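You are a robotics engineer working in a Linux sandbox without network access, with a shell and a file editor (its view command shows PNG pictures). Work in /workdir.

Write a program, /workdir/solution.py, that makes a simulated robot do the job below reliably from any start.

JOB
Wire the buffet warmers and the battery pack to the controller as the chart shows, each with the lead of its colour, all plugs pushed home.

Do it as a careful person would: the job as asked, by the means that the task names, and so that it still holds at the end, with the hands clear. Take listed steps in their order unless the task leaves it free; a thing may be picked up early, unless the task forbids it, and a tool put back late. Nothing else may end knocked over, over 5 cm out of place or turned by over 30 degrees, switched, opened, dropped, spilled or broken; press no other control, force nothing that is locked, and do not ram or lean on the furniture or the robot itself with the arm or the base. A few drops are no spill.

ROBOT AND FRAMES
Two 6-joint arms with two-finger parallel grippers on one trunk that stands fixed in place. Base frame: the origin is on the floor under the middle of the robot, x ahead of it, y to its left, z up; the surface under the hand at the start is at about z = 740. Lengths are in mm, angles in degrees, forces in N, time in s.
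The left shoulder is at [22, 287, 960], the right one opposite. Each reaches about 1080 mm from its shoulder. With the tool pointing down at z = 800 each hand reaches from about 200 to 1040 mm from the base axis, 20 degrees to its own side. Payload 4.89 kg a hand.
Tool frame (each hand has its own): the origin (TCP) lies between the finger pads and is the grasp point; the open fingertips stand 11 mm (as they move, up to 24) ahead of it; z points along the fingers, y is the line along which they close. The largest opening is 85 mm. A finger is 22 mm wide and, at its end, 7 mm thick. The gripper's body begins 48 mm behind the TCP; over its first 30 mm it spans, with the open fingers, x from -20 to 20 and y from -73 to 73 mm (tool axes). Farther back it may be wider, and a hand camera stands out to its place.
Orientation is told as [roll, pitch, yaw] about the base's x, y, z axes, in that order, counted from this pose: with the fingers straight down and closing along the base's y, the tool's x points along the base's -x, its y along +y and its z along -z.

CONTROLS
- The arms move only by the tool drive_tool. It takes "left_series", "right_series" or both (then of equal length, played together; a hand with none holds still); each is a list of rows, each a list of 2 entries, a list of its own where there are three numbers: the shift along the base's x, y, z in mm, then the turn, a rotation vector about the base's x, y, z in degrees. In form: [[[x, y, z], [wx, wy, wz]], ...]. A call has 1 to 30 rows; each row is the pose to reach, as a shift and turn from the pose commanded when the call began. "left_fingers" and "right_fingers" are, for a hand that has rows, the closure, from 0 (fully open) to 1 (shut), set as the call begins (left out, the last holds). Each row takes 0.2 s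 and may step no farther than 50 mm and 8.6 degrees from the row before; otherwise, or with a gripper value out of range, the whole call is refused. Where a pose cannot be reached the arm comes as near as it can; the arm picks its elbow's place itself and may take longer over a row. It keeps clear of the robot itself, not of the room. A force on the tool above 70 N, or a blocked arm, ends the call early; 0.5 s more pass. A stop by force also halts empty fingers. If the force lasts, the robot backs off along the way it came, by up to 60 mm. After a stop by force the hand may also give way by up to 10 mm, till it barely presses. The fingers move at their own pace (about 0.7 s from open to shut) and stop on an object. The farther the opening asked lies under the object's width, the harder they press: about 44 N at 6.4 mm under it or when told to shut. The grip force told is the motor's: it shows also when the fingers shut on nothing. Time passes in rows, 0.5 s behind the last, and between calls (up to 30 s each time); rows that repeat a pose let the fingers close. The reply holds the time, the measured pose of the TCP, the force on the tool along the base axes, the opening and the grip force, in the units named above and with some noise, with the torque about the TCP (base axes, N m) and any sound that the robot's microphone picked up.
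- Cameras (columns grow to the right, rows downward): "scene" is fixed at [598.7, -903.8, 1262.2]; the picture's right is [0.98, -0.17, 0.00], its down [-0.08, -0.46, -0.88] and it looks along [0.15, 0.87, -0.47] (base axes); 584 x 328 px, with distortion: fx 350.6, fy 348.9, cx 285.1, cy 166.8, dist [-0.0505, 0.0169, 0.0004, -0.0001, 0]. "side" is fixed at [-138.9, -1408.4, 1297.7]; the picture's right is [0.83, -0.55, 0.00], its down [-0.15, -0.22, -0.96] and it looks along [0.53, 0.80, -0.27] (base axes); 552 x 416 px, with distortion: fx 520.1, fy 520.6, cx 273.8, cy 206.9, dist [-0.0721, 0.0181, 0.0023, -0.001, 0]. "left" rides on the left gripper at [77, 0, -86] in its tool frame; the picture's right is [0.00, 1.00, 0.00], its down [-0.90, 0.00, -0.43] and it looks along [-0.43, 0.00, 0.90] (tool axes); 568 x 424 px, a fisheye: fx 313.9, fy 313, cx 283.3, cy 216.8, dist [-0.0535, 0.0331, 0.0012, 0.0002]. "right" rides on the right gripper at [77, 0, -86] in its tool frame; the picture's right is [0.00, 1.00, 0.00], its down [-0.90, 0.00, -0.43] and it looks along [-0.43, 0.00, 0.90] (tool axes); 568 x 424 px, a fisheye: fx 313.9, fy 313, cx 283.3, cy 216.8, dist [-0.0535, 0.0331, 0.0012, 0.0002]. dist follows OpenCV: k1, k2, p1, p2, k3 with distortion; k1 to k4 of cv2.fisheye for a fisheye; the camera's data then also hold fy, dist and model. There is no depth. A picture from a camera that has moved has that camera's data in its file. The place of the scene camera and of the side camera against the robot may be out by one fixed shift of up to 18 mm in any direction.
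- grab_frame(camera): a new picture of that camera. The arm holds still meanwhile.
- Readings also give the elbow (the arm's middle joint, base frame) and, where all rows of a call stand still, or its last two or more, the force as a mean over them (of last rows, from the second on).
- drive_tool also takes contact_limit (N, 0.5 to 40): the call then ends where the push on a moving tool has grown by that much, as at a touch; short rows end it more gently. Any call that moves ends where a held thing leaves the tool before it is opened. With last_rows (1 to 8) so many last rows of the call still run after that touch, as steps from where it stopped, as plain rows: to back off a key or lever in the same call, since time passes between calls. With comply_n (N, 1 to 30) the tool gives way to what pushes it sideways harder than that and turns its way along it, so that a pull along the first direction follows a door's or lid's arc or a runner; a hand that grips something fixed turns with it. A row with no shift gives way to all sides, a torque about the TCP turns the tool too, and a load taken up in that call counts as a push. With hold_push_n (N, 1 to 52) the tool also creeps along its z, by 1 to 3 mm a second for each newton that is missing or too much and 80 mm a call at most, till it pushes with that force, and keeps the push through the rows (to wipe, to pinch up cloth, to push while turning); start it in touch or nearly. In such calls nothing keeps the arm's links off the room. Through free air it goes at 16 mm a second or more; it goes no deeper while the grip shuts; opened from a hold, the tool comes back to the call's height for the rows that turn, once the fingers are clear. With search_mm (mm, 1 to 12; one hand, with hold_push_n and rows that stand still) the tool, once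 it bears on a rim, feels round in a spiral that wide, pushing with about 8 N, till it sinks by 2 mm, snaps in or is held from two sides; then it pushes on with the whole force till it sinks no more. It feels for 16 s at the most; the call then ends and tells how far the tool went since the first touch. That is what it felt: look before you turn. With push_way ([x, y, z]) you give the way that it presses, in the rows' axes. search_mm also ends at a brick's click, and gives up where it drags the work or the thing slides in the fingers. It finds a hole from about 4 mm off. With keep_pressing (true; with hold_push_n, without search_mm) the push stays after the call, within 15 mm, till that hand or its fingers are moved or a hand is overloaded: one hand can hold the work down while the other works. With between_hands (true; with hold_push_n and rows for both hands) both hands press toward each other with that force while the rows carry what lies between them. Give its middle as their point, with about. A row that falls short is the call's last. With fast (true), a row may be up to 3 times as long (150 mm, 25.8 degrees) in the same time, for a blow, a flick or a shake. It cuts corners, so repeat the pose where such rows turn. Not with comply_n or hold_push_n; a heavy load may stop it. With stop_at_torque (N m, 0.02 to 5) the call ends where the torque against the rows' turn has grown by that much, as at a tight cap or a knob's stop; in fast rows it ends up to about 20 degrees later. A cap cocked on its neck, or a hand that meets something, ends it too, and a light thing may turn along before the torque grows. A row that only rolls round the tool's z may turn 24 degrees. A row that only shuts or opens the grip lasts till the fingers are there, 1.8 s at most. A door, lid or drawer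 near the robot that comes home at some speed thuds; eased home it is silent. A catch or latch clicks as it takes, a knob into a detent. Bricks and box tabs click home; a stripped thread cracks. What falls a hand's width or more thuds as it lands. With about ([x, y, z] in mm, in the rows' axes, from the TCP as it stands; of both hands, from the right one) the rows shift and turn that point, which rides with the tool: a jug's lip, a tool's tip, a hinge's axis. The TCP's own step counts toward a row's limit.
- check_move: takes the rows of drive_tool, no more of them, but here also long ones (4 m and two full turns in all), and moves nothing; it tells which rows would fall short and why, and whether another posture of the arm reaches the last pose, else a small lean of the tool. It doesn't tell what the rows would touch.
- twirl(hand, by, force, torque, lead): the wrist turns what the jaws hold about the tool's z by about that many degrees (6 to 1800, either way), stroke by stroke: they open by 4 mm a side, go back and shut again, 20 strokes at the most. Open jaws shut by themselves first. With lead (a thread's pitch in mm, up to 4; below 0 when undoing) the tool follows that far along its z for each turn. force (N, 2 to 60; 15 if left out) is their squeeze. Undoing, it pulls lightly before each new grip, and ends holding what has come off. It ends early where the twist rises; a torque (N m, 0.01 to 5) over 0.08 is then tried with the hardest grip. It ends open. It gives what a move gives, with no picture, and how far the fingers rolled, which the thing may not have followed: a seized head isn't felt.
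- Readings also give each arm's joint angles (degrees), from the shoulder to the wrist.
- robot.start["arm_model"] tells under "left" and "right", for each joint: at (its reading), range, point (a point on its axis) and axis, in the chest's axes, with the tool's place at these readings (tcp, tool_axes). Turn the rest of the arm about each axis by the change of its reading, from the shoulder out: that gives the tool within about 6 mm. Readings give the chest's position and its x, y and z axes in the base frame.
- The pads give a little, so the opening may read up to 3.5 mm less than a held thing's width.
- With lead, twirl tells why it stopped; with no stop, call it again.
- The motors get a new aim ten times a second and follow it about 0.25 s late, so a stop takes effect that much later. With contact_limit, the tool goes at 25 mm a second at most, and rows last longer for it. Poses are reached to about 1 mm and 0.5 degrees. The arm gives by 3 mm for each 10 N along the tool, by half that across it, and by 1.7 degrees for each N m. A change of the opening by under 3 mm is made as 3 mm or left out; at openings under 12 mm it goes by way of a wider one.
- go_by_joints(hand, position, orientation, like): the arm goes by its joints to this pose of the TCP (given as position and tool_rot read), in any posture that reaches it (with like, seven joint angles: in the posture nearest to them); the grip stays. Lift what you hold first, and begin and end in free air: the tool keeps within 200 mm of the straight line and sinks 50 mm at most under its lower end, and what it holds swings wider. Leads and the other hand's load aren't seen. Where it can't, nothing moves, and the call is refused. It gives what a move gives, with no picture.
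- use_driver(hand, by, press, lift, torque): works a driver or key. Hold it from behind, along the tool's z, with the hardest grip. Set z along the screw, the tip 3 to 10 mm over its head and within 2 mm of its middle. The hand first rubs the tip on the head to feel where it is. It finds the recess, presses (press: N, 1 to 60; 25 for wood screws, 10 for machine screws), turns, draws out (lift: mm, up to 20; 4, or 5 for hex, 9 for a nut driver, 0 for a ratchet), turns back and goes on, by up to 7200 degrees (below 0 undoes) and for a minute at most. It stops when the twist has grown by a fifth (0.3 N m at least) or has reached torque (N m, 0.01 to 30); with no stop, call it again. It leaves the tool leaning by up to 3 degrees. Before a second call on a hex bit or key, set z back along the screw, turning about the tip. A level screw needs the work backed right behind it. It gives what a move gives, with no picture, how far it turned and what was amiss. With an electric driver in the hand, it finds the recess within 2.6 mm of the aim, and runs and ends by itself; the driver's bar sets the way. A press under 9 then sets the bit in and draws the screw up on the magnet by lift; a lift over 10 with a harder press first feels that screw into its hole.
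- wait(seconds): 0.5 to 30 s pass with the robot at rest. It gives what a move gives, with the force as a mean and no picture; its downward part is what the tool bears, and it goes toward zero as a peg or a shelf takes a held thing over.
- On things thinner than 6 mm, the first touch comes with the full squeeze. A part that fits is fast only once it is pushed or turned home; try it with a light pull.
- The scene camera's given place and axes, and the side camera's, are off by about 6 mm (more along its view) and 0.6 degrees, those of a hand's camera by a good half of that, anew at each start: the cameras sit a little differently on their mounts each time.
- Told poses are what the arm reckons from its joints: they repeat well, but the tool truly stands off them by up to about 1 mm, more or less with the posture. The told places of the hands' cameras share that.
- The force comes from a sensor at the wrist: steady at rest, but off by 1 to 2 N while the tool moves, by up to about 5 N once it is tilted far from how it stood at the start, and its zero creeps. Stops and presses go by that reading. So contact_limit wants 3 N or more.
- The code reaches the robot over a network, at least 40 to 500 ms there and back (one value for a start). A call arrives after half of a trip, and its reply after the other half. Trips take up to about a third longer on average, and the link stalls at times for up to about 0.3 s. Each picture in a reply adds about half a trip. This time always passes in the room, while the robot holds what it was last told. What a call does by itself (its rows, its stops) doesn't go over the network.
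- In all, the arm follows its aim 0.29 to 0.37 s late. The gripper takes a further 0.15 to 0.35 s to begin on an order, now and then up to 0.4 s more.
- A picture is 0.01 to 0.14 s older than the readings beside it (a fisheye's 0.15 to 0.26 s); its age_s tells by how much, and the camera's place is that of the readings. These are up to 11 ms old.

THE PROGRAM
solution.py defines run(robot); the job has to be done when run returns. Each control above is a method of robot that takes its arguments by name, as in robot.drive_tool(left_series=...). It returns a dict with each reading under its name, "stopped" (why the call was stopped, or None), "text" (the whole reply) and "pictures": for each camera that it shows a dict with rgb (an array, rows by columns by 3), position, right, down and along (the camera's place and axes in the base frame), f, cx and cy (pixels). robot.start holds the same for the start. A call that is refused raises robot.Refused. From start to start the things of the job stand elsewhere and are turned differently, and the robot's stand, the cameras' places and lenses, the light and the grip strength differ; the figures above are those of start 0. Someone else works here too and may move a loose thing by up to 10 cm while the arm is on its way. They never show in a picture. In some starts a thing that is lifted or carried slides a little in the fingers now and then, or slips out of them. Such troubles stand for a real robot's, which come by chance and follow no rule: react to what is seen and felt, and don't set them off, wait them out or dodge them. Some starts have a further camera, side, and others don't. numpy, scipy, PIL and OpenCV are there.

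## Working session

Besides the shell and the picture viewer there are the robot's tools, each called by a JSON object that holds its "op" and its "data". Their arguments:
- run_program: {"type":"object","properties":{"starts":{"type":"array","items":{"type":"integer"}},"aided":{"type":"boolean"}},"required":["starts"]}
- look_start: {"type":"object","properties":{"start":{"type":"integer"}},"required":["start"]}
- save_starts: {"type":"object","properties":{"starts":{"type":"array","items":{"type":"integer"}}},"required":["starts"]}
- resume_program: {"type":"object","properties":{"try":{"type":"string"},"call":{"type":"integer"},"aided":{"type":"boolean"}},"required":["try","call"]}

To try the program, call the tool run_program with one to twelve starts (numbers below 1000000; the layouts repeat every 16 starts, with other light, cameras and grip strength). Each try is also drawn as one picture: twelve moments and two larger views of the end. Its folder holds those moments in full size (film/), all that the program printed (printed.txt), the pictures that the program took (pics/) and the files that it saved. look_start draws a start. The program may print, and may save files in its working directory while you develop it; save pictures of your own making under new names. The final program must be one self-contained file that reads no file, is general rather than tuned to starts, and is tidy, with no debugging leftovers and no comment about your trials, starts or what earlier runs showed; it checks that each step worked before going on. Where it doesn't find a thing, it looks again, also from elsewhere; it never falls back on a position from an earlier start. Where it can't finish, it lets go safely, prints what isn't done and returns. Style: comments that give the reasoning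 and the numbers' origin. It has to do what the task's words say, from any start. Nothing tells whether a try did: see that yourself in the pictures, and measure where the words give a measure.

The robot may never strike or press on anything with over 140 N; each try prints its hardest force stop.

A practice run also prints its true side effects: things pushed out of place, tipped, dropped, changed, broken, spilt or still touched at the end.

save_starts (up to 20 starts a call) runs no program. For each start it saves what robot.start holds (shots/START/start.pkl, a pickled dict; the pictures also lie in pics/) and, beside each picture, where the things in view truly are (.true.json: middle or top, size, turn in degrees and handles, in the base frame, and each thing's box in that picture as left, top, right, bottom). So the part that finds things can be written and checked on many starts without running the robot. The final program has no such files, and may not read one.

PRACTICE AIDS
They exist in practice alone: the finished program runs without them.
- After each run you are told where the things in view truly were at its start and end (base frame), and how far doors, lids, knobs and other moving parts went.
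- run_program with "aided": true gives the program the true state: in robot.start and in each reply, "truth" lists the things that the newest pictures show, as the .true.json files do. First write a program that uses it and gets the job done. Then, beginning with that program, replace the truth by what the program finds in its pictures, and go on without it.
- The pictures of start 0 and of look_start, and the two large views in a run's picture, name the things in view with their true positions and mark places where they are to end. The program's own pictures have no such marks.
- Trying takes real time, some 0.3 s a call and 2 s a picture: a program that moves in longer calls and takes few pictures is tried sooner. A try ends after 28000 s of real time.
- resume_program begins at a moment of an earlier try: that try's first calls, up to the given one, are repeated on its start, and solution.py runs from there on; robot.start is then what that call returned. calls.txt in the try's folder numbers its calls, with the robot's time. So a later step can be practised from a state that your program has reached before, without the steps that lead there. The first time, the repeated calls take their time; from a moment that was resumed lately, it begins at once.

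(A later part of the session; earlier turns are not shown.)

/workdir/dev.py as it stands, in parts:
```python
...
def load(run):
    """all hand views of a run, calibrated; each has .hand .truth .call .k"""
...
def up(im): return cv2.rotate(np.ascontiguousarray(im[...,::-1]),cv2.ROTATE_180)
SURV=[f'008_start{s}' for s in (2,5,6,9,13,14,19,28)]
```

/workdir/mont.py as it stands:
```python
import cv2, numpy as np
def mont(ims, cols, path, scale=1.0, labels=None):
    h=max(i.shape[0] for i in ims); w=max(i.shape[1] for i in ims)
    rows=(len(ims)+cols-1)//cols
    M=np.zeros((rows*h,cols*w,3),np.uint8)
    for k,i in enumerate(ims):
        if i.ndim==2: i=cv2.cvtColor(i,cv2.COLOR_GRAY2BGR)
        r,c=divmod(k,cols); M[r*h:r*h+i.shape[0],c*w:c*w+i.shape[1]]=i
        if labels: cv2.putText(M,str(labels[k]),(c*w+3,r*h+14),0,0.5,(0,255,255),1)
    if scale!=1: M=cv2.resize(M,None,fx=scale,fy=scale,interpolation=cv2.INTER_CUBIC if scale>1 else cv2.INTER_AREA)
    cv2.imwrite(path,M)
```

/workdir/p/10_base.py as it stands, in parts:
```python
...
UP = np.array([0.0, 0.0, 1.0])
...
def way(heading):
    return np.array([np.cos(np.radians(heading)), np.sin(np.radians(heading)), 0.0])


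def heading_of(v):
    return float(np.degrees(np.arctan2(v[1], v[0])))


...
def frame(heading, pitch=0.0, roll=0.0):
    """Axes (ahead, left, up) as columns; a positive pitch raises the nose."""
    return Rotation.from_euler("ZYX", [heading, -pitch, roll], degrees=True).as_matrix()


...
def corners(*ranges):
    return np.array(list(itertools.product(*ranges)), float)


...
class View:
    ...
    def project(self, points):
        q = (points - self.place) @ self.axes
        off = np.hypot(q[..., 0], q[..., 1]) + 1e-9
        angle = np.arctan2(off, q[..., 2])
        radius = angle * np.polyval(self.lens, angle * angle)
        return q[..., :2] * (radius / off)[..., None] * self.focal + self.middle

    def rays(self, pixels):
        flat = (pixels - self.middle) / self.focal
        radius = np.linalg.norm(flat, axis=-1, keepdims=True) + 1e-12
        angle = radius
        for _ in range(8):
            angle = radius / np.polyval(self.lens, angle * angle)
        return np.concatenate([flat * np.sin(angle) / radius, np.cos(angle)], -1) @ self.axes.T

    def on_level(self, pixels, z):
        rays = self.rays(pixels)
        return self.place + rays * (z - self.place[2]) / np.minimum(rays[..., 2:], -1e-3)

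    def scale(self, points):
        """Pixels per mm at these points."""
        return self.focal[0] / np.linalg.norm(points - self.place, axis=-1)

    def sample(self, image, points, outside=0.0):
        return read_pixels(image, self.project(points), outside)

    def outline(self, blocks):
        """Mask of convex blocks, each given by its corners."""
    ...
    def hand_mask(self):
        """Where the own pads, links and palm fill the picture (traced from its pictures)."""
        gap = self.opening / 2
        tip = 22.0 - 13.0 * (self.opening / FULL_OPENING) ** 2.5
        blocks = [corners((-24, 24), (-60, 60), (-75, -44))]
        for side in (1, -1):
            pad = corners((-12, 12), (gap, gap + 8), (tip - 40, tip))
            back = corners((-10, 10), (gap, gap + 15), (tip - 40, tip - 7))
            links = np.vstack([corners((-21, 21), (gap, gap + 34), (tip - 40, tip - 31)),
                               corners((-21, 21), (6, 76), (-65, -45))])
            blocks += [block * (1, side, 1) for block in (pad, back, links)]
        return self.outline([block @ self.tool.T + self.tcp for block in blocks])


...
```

View /workdir/v/a.png

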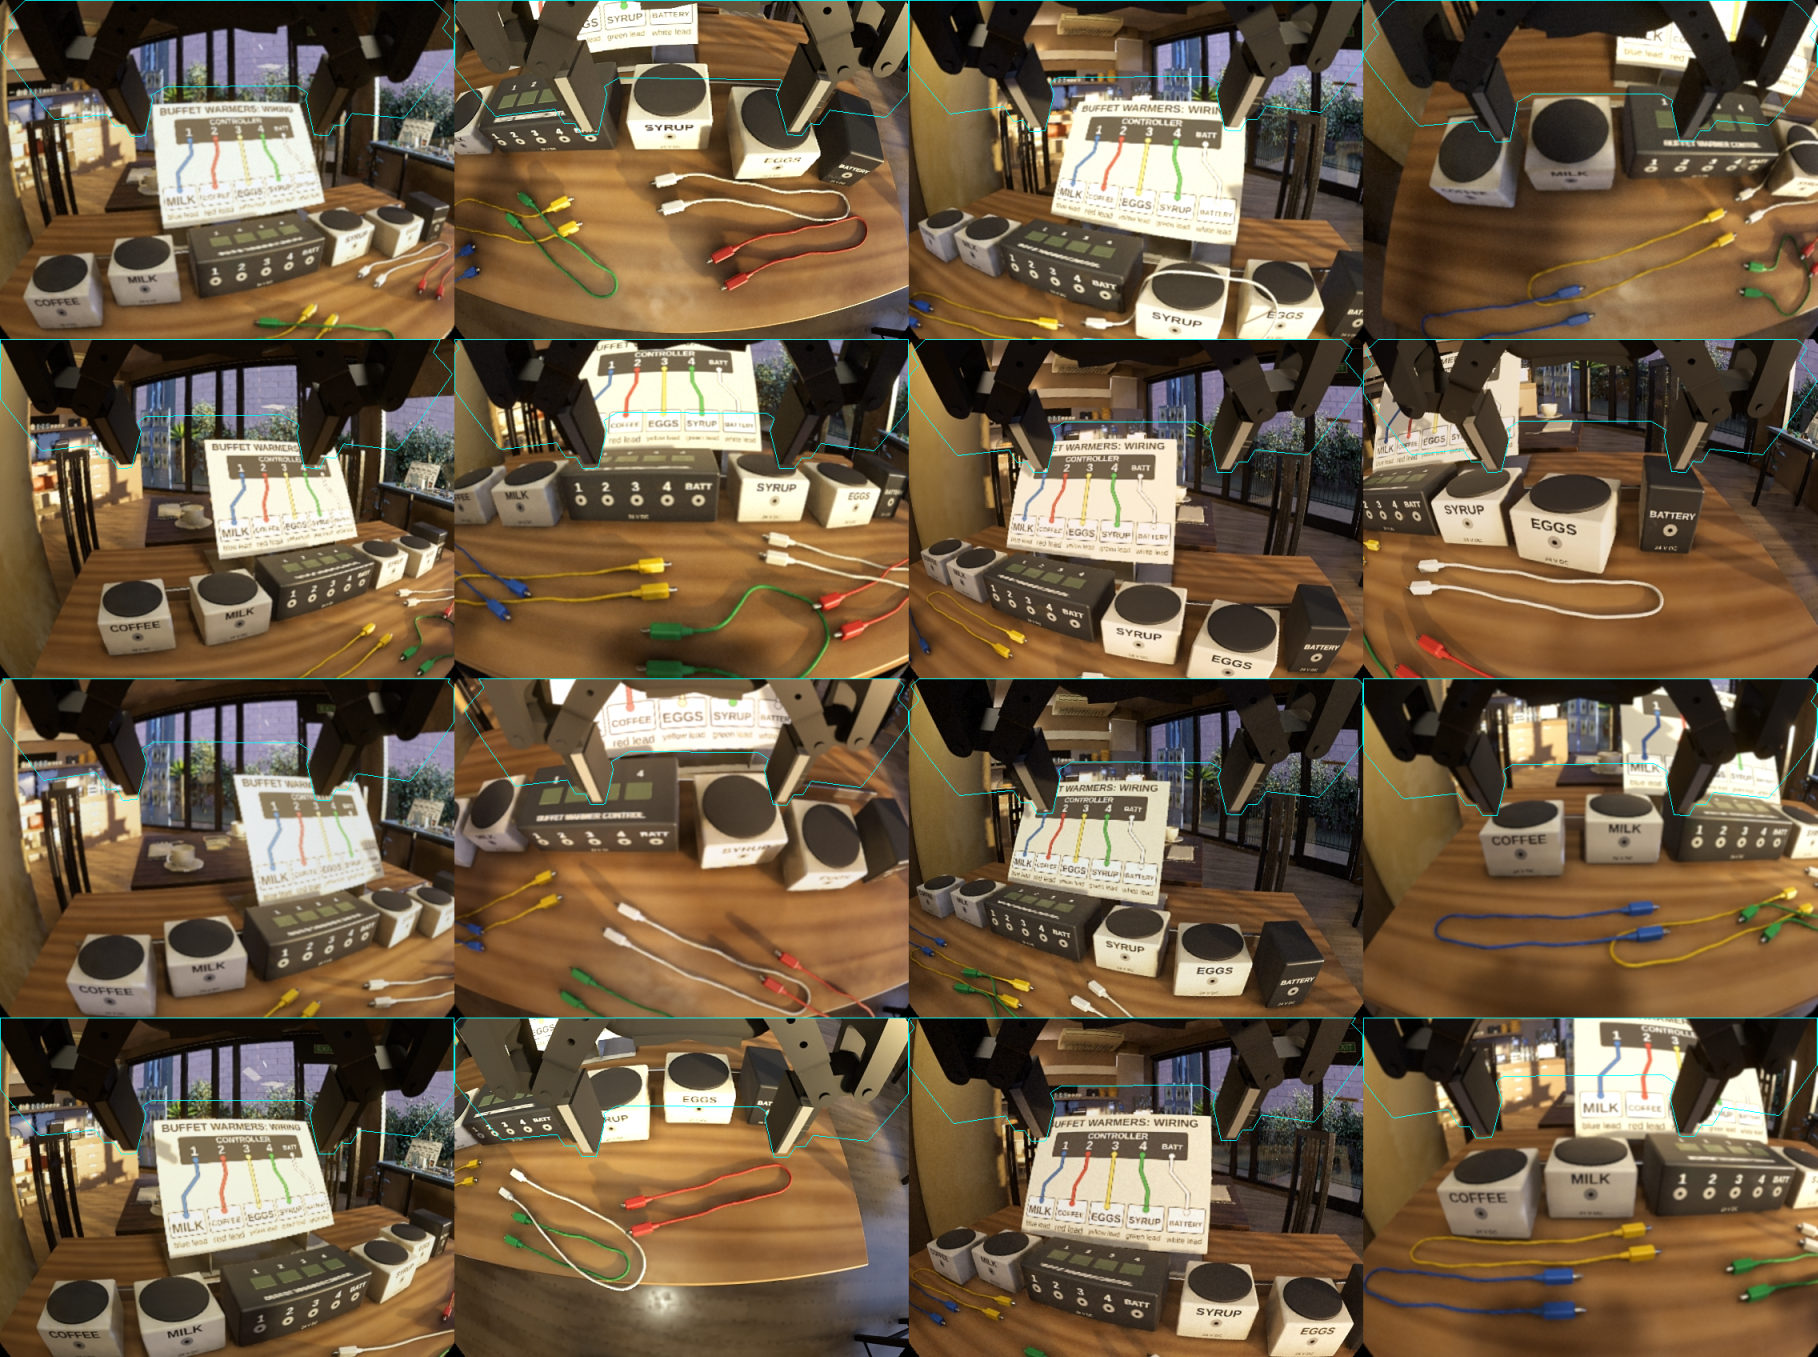

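```bash
cd /workdir; python3 - <<'E'
s=open('p/10_base.py').read()
a=s.index("        blocks = [corners((-24, 24)"); b=s.index("        return self.outline([block @")
s=s[:a]+'''        blocks = [corners((-21, 21), (-45, 45), (-90, -63))]
        for side in (1, -1):
            pad = corners((-12, 12), (gap, gap + 8), (tip - 40, tip))
            back = np.vstack([corners((-8, 8), (gap + 7, gap + 15), (tip - 8,)),
                              corners((-13, 13), (gap, gap + 25), (tip - 42,))])
            links = np.vstack([corners((-19, 19), (gap, gap + 32), (tip - 41,)), corners((-19, 19), (6, 80), (-82,))])
            blocks += [block * (1, side, 1) for block in (pad, back, links)]
'''+s[b:]
open('p/10_base.py','w').write(s)
E
cat > t5.py <<'E'
from dev import *
S={}
im=np.zeros((700,1440,3),np.uint8)
col={'red':(0,0,255),'blue':(255,100,0),'green':(0,255,0),'yellow':(0,255,255),'white':(255,255,255),'wood':(40,70,120)}
for r in SURV:
    V,calls,_=load(r)
    T=[t for t in calls[0][2]['truth'] if 'plug' in t['name']]
    x0=np.median([t['centre'][0] for t in T])
    for v in V:
        hm=v.hand_mask(); sm=cv2.GaussianBlur(v.rgb,(0,0),0.7); hsv=cv2.cvtColor(sm.astype(np.float32)/255,cv2.COLOR_RGB2HSV)
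        med=cv2.cvtColor(cv2.medianBlur(v.rgb,21).astype(np.float32)/255,cv2.COLOR_RGB2HSV)
        for n,P,I in [('wood',np.array([x0+np.random.uniform(-70,40),np.random.uniform(-500,500),740]),med) for _ in range(150)]+[(t['name'].split()[0],np.array(t['centre'])+np.random.uniform(-3,3,3),hsv) for t in T*3]:
            u=np.round(v.project(P)).astype(int)
            if 5<u[0]<560 and 5<u[1]<420 and not hm[u[1],u[0]] and v.scale(P)>0.65: S.setdefault(n,[]).append(I[u[1],u[0]])
for n in ['wood','red','blue','green','yellow','white']:
    a=np.array(S[n]); a[:,0]=(a[:,0]+60)%360-60
    print(n,len(a),(np.percentile(a,[0.3,2,50,98,99.7],axis=0).T*[[1],[100],[100]]).round().tolist())
    for h,s,v in a:
        cv2.circle(im,(int((min(h,70)+20+max(0,h-70)/4)*6),int(690-s*680)),1,col[n],-1)
        if n in('wood','white','yellow'): cv2.circle(im,(int(840+v*590),int(690-s*680)),1,col[n],-1)
v=V[6]; a=v.rgb.copy(); cv2.drawContours(a,cv2.findContours(v.hand_mask().astype(np.uint8),cv2.RETR_LIST,1)[0],-1,(0,255,255),1)
im=np.vstack([im,np.zeros((170,1440,3),np.uint8)]); im[700:,:568]=up(a)[:170]
v=V[7]; a=v.rgb.copy(); cv2.drawContours(a,cv2.findContours(v.hand_mask().astype(np.uint8),cv2.RETR_LIST,1)[0],-1,(0,255,255),1)
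im[700:,600:1168]=up(a)[:170]
cv2.imwrite('v/a.png',im)
E
python3 t5.py
```

```text
wood 6803 [[9.0, 22.0, 30.0, 61.0, 218.0], [22.0, 41.0, 62.0, 74.0, 82.0], [18.0, 23.0, 51.0, 73.0, 81.0]]
red 274 [[4.0, 5.0, 7.0, 10.0, 11.0], [53.0, 60.0, 76.0, 85.0, 87.0], [48.0, 57.0, 78.0, 97.0, 99.0]]
blue 304 [[217.0, 218.0, 221.0, 224.0, 225.0], [37.0, 41.0, 60.0, 72.0, 74.0], [26.0, 30.0, 53.0, 70.0, 72.0]]
green 355 [[101.0, 111.0, 123.0, 129.0, 132.0], [42.0, 43.0, 57.0, 62.0, 64.0], [23.0, 31.0, 50.0, 64.0, 68.0]]
yellow 441 [[40.0, 43.0, 47.0, 59.0, 60.0], [28.0, 32.0, 84.0, 93.0, 98.0], [60.0, 67.0, 87.0, 100.0, 100.0]]
white 379 [[4.0, 32.0, 45.0, 138.0, 232.0], [0.0, 1.0, 14.0, 28.0, 32.0], [62.0, 74.0, 94.0, 100.0, 100.0]]
```

View /workdir/v/a.png

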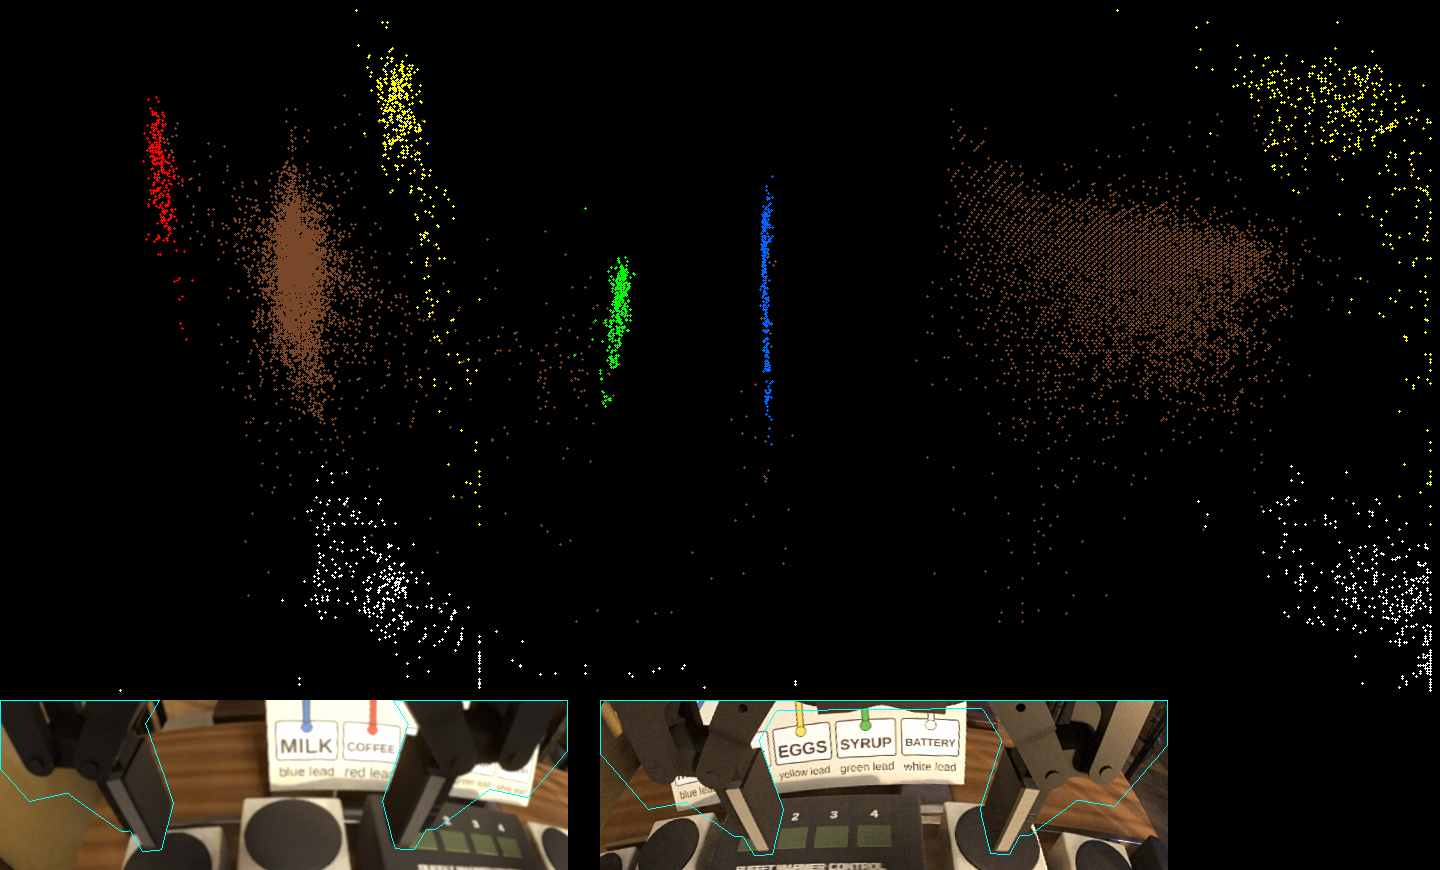

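```bash
cd /workdir; cat > p/20_colour.py <<'E'


# ---------------------------------------------------------------- colours

COLOURS = ("red", "yellow", "green", "blue", "white")
NOTHING, HIDDEN = -1, -2        # labels of pixels that show no lead, or can't show one


def swell(mask, pixels):
    return cv2.dilate(np.uint8(mask), np.ones((2 * pixels + 1,) * 2, np.uint8)) > 0


def holding(weak, strong):
    """The patches of `weak` that hold a few pixels of `strong`."""
    patches, count = ndimage.label(weak, np.ones((3, 3)))
    return (np.bincount(patches[weak & strong], minlength=count + 1) >= 4)[patches]


def colour_labels(rgb, plug_pixels):
    """For each pixel the index of the lead colour that it shows.

    The table's brown, like any grey, has its green halfway between its red and its
    blue. As a share of the brightness, red leads lie 0.29 under that, yellow ones 0.23
    and green ones 0.57 over it; the limits are half of this, so they fall on the edges.
    White is told from a gleam on the wood by being no wider than a plug.
    """
    smooth = cv2.GaussianBlur(rgb.astype(np.float32), (0, 0), 0.6)
    r, g, b = cv2.split(smooth)
    bright = smooth.max(2) + 6.0
    excess = (g - (r + b) / 2) / bright
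    dull = 1.0 - smooth.min(2) / (bright - 5.0)
    around = cv2.morphologyEx(b, cv2.MORPH_OPEN, np.ones((int(1.6 * plug_pixels) | 1,) * 2, np.uint8))
    blue = holding((b - r) / bright > 0.10, (b - r) / bright > 0.36) & (b > g)
    green = holding((g > r) & (g > b) & (excess > 0.2), (excess > 0.33) & (g > 1.2 * r))
    red = holding((excess < -0.15) & (r > 1.3 * b), excess < -0.2)
    # A blurred edge between green and brown looks yellow, between blue and brown grey.
    yellow = holding((excess > 0.11) & (r > 0.93 * g) & (bright > 50) & ~swell(green, 2), excess > 0.15)
    white = (dull < 0.40) & (b > 1.45 * around + 14) & ~swell(blue, 1)
    white = holding(white & ~(yellow | red | green), (dull < 0.33) & (b > 1.7 * around + 20))
    return np.select([red, yellow, green, blue, white], range(5), NOTHING).astype(np.int8)
E
cat > p/30_sockets.py <<'E'


# ---------------------------------------------------------------- sockets and boxes
# Sizes of the appliances in mm, measured in rectified pictures of them.

SOCKET_HEIGHT = 42.0
RING_RADIUS, HOLE_RADIUS = 9.0, 3.0
PORT_PITCH = 45.0
BOX_DEPTH = 120.0
BOX_FRONT = {"controller": (240.0, 88.0), "warmer": (115.0, 82.0), "battery": (72.0, 102.0)}


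class Box:
    """An appliance: `front` is its middle socket, `heading` the way that plugs go in."""

    def __init__(self, kind, front, heading):
        self.kind, self.front, self.heading = kind, np.array(front, float), heading

    def socket(self, offset=0.0):
        return self.front + offset * way(self.heading + 90)

    def limits(self, margin=0.0):
        width, height = BOX_FRONT[self.kind]
        return np.array([(-margin, BOX_DEPTH + margin), (-width / 2 - margin, width / 2 + margin),
                         (-SOCKET_HEIGHT, height - SOCKET_HEIGHT + margin)])

    def block(self, margin=0.0):
        return corners(*self.limits(margin)) @ frame(self.heading).T + self.front

    def distance(self, points):
        local, (low, high) = (points - self.front) @ frame(self.heading), self.limits().T
        return np.linalg.norm(local - np.clip(local, low, high), axis=-1)


def face_grid(centre, heading, across, upward):
    """Points of a box's front round `centre`: columns to the right, rows as given."""
    a, u = np.meshgrid(across, upward)
    return np.asarray(centre)[..., None, None, :] + a[..., None] * way(heading - 90) + u[..., None] * UP


def grey(view):
    return cv2.cvtColor(view.rgb, cv2.COLOR_RGB2GRAY).astype(np.float32)


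def rings_in(view, level, near=None, within=np.inf, heading=0.0):
    """Empty sockets in one picture, best first, as (likeness, pixel, on a light box).

    Each dark dot is put at the sockets' height and its surroundings are read in rings
    on an upright face: a socket is a dark hole in an even, light ring, with a darker
    front (controller, battery) or a yet lighter one (warmer) round that.
    """
    image = grey(view)
    log = np.log(image + 20)
    dots = np.max([cv2.GaussianBlur(log, (0, 0), 2 * s) - cv2.GaussianBlur(log, (0, 0), s) for s in (1.3, 2.2, 3.6)], 0)
    rows, columns = np.nonzero((dots == cv2.dilate(dots, np.ones((7, 7)))) & (dots > 0.07) & ~view.hand_mask())
    pixels = np.c_[columns, rows].astype(float)
    points = view.on_level(pixels, level)
    kept = view.scale(points) > 0.6
    if near is not None:
        kept &= np.linalg.norm(points - near, axis=1) < within
    steps = np.arange(-12.0, 12.1, 0.5)
    across, upward = np.meshgrid(steps, steps)
    radius = np.hypot(across, upward)
    found = []
    for point in points[kept]:
        for _ in range(4):      # centre on the hole
            patch = view.sample(image, face_grid(point, heading, steps, steps))
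            ring = patch[(radius > 5.2) & (radius < 7.2)]
            hole = patch[radius < 1.6].mean()
            weight = np.clip((hole + np.percentile(ring, 20)) / 2 - patch, 0, None) * (radius < 4.5) + 1e-9
            point = face_grid(point, heading, np.average(across, weights=weight), np.average(upward, weights=weight))[0, 0]
        front = np.median(patch[(radius > 10.8) & (radius < 12)])
        low, middle = np.percentile(ring, (3, 50))
        if middle - hole < 25 or low - hole < 0.3 * (middle - hole):
            continue
        model = np.select([radius < HOLE_RADIUS, radius < RING_RADIUS], [hole, middle], front).astype(np.float32)
        model = cv2.GaussianBlur(model, (0, 0), 2.0 / view.scale(point))
        likeness = np.corrcoef(model[radius < 12], patch[radius < 12])[0, 1]
        inner = np.corrcoef(model[radius < 8], patch[radius < 8])[0, 1]
        if (likeness + inner) / 2 > 0.55 and all(np.linalg.norm(view.project(point) - f[1]) > 3 for f in found):
            found.append(((likeness + inner) / 2, view.project(point), front > 0.8 * middle))
    return sorted(found, key=lambda f: -f[0])


def meet(views, pixels):
    """The point where the rays of these pixels come closest, and the worst miss in mm."""
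    across = [np.eye(3) - np.outer(ray, ray) for ray in (v.rays(p) for v, p in zip(views, pixels))]
    point = np.linalg.lstsq(sum(across), sum(a @ v.place for a, v in zip(across, views)), rcond=None)[0]
    return point, max(np.linalg.norm(a @ (point - v.place)) for a, v in zip(across, views))


def face_heading(views, box):
    """The heading at which the print and the edges of the box's front run level."""
    width, height = BOX_FRONT[box.kind]
    across, upward = np.arange(6 - width / 2, width / 2 - 6), np.arange(-SOCKET_HEIGHT - 3, height - SOCKET_HEIGHT - 4, 0.5)
    headings = np.arange(-40.0, 40.1, 1.0)
    scores = np.zeros(len(headings))
    for view in views:
        image = cv2.GaussianBlur(np.log(grey(view) + 20), (0, 0), 0.7)
        image[swell(view.hand_mask(), 3)] = np.nan
        for k, heading in enumerate(headings):
            patch = view.sample(image, face_grid(box.front, heading, across, upward), np.nan)
            rise = np.tanh(np.nan_to_num(patch[2:] - patch[:-2]) / 0.15)
            scores[k] += (rise.mean(1) ** 2).sum()
    k = int(np.clip(np.argmax(scores), 1, len(scores) - 2))
    before, best, after = scores[k - 1:k + 2]
    return headings[k] + np.clip((before - after) / (2 * (before - 2 * best + after) - 1e-12), -1, 1)


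def find_boxes(views, table):
    """The appliances whose empty sockets show in at least two of the pictures."""
    level = table + SOCKET_HEIGHT
    sightings = [(view, pixel, light, view.on_level(pixel, level))
                 for view in views for likeness, pixel, light in rings_in(view, level) if likeness > 0.75]
    sockets = []
    while sightings:
        groups = [[s for s in sightings if np.linalg.norm(s[3] - seed[3]) < 14] for seed in sightings]
        group = max(groups, key=len)
        sightings = [s for s in sightings if all(s is not member for member in group)]
        if len({id(s[0]) for s in group}) > 1:
            point, miss = meet([s[0] for s in group], [s[1] for s in group])
            if miss < 4 and abs(point[2] - level) < 8:
                sockets.append((point, np.mean([s[2] for s in group]) >= 0.5))
    dark = sorted((p for p, light in sockets if not light), key=lambda p: p[1])
    boxes = [Box("warmer", p, 0.0) for p, light in sockets if light]
    boxes += [Box("battery", p, 0.0) for p in dark if sum(np.linalg.norm(p - q) < 1.3 * PORT_PITCH for q in dark) == 1]
    for box in boxes:
        box.heading = face_heading([v for v in views if v.scale(box.front) > 0.7], box)
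    for k in range(len(dark) - 4):
        row = np.array(dark[k:k + 5])
        if np.all(abs(np.linalg.norm(np.diff(row, axis=0), axis=1) - PORT_PITCH) < 5):
            boxes.append(Box("controller", row.mean(0), heading_of(row[4] - row[0]) - 90))
    return sorted(boxes, key=lambda b: -b.front[1])
E
cat >> dev.py <<'E'
PAL=np.array([(255,0,0),(255,255,0),(0,255,0),(0,80,255),(255,255,255),(90,0,90),(0,0,0)],np.uint8)
def labim(v,lab): 
    im=(v.rgb*0.35).astype(np.uint8); im[lab>=0]=PAL[lab[lab>=0]]; im[lab==-2]//=2; return im
def true_boxes(start):
    T={}
    for d in glob.glob('/workdir/runs/00[3489]_start*'):
        if int(d.split('start')[1])%16!=start%16: continue
        Ls=[c[2] for c in pickle.load(open(d+'/calls.pkl','rb'))] if os.path.exists(d+'/calls.pkl') else pickle.load(open(d+'/log.pkl','rb'))
        for L in Ls:
            for t in L.get('truth',[]):
                if 'plug' not in t['name'] and 'lead' not in t['name']: T.setdefault(t['name'],(np.array(t['centre'])[:2]-60*way(t['yaw']+90)[:2],t['yaw']+90))
    return T
E
cat > t6.py <<'E'
from dev import *
ims=[]
for i,r in enumerate(SURV):
    V,calls,_=load(r); t=time.time()
    B=find_boxes(V,740); T=true_boxes(int(r.split('start')[1]))
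    print(r,round(time.time()-t,1),len(B))
    for b in B:
        m=[(n,b.front[:2]-p,round(b.heading-y,1)) for n,(p,y) in T.items() if np.linalg.norm(b.front[:2]-p)<30]
        print('   ',b.kind[:4],b.front,round(b.heading,1),*(m[0][1:] if m else []),np.array([face_heading([v],b)-b.heading for v in V[:4] if v.scale(b.front)>0.8]))
    for k in ((7,),(7,),(4,),(9,),(5,),(6,),(5,),(8,))[i]: ims.append(up(labim(V[k],colour_labels(V[k].rgb,18))))
mont(ims,3,'v/a.png')
E
python3 t6.py
```

```text
008_start2 7.9 6
    warm [844.6 425.3 780.3] 6.5 [-0.9  0.6] -0.5 [0.]
    warm [899.  288.8 779.6] -0.4 [-1.   0.8] -0.4 [0.]
    cont [898.7  80.7 780.8] 0.3 [-1.3  0.7] 0.3 [-0.5]
    warm [ 899.4 -127.   780.6] -0.2 [-0.6  1. ] -0.2 [0.2]
    warm [ 850.  -277.4  781.8] 1.6 [-1.1  1.7] -0.4 [-0.2 -0.4]
    batt [ 836.2 -400.2  781.2] -11.5 [-0.1  0.3] 0.5 [-0.6]
008_start5 8.0 6
    warm [806.6 326.  781.3] -2.1 [-0.4 -1.1] -0.1 [ 0.3 -0.2]
    warm [833.1 180.  781.9] 0.5 [-0.9  0.1] -0.5 [-0.4 -0.2]
    cont [848.8 -20.7 781.8] 0.2 [-1.2 -0.7] 0.2 [-0.6 -0.5]
    warm [ 805.3 -223.8  781.9] -6.7 [-1.2 -0.1] 0.3 [-0.  0.]
    warm [ 822.  -373.   782.1] -5.2 [-1.2 -0.3] -0.2 [-0.1 -0. ]
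    batt [ 814.5 -509.   781.1] -11.6 [-0.2]
008_start6 6.8 5
    warm [871.  289.  780.7] 4.6 [-0.2  0.2] -0.4 [0.4 0.1]
    warm [875.3 126.6 781.1] 3.6 [-0.9 -0.2] -0.4 [-0.5]
    cont [899.2 -70.2 781.1] 0.1 [0.]
    warm [ 899.4 -278.1  781.1] -0.1 [ 0.  -0.1]
    warm [ 877.9 -430.2  781.3] 4.0 [0.1]
008_start9 9.1 6
    warm [850.3 384.4 781.9] 0.2 [0.1]
    warm [849.8 237.3 782.4] -0.1 [-0.1 -0. ]
    cont [849.4  29.3 782.7] -0.0 [0.1 0.1]
    warm [ 834.4 -170.6  783.1] 0.5 [-0.6 -0.6] 0.5 [-0.2  0.3]
    warm [ 799.5 -300.3  782.3] -14.8 [-0.6 -0.8] 0.2 [-0. -0.]
    batt [ 821.7 -441.9  782.7] -7.6 [-0.3]
008_start13 6.2 4
    warm [816.8 331.9 781.7] -3.7 [-0.3 -1.2] 0.3 [0.2 0.1]
    cont [849.3 -21.4 781.9] -0.0 [-0.7 -1.4] -0.0 [-0.   0.2]
    warm [ 827.  -230.1  782.2] 4.7 [-0.2 -1.9] 0.7 [0.7 0.7]
    warm [ 781.7 -360.   782.4] -1.9 [-0.3 -1. ] 0.1 [0.1 0. ]
008_start14 7.7 6
    warm [863.7 433.1 781.7] 3.7 [0.]
    warm [898.9 287.5 781.7] -0.3 [-0.1]
    cont [898.8  79.7 781.9] 0.1 [-0.2]
    warm [ 898.8 -128.3  782.2] -0.0 [-1.2 -0.3] -0.0 [0.]
    warm [ 867.7 -274.4  782.1] 5.6 [-0.6 -0.1] -0.4 [-0.1  0.1]
    batt [ 846.2 -403.9  781.9] 5.5 [-0.  -0.7] 0.5 [-0.4]
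008_start19 9.5 6
    warm [819.7 380.5 781.6] 3.4 [-1.4 -1.3] 0.4 [0.3 0.1]
    warm [820.4 225.1 781.6] 7.6 [-1.2  0.4] -0.4 [0.3 0.3]
    cont [821.1  30.6 781.8] 0.6 [-0.6 -0.7]
    warm [ 809.6 -184.9  782. ] 2.8 [-0.4 -0.7] -0.2 [ 0. -0.]
    warm [ 849.6 -325.9  782. ] -0.2 [-0.2  0.3]
    batt [ 849.4 -451.1  782. ] 0.3 [0.]
008_start28 8.1 5
    warm [804.8 269.7 781.5] 1.1 [-0.3 -0.2] -0.9 [-0.6 -0.2]
    warm [850.6 137.1 780.5] -0.3 [ 0.6 -0.9] -0.3 [-0.1  0.1]
    cont [850.4 -71.7 781.5] -0.4 [0.3 0.3]
    warm [ 849.4 -280.1  781.8] -0.2 [-0.3 -0.2]
    batt [ 807.1 -551.2  781.8] -8.8 [-0.]
```

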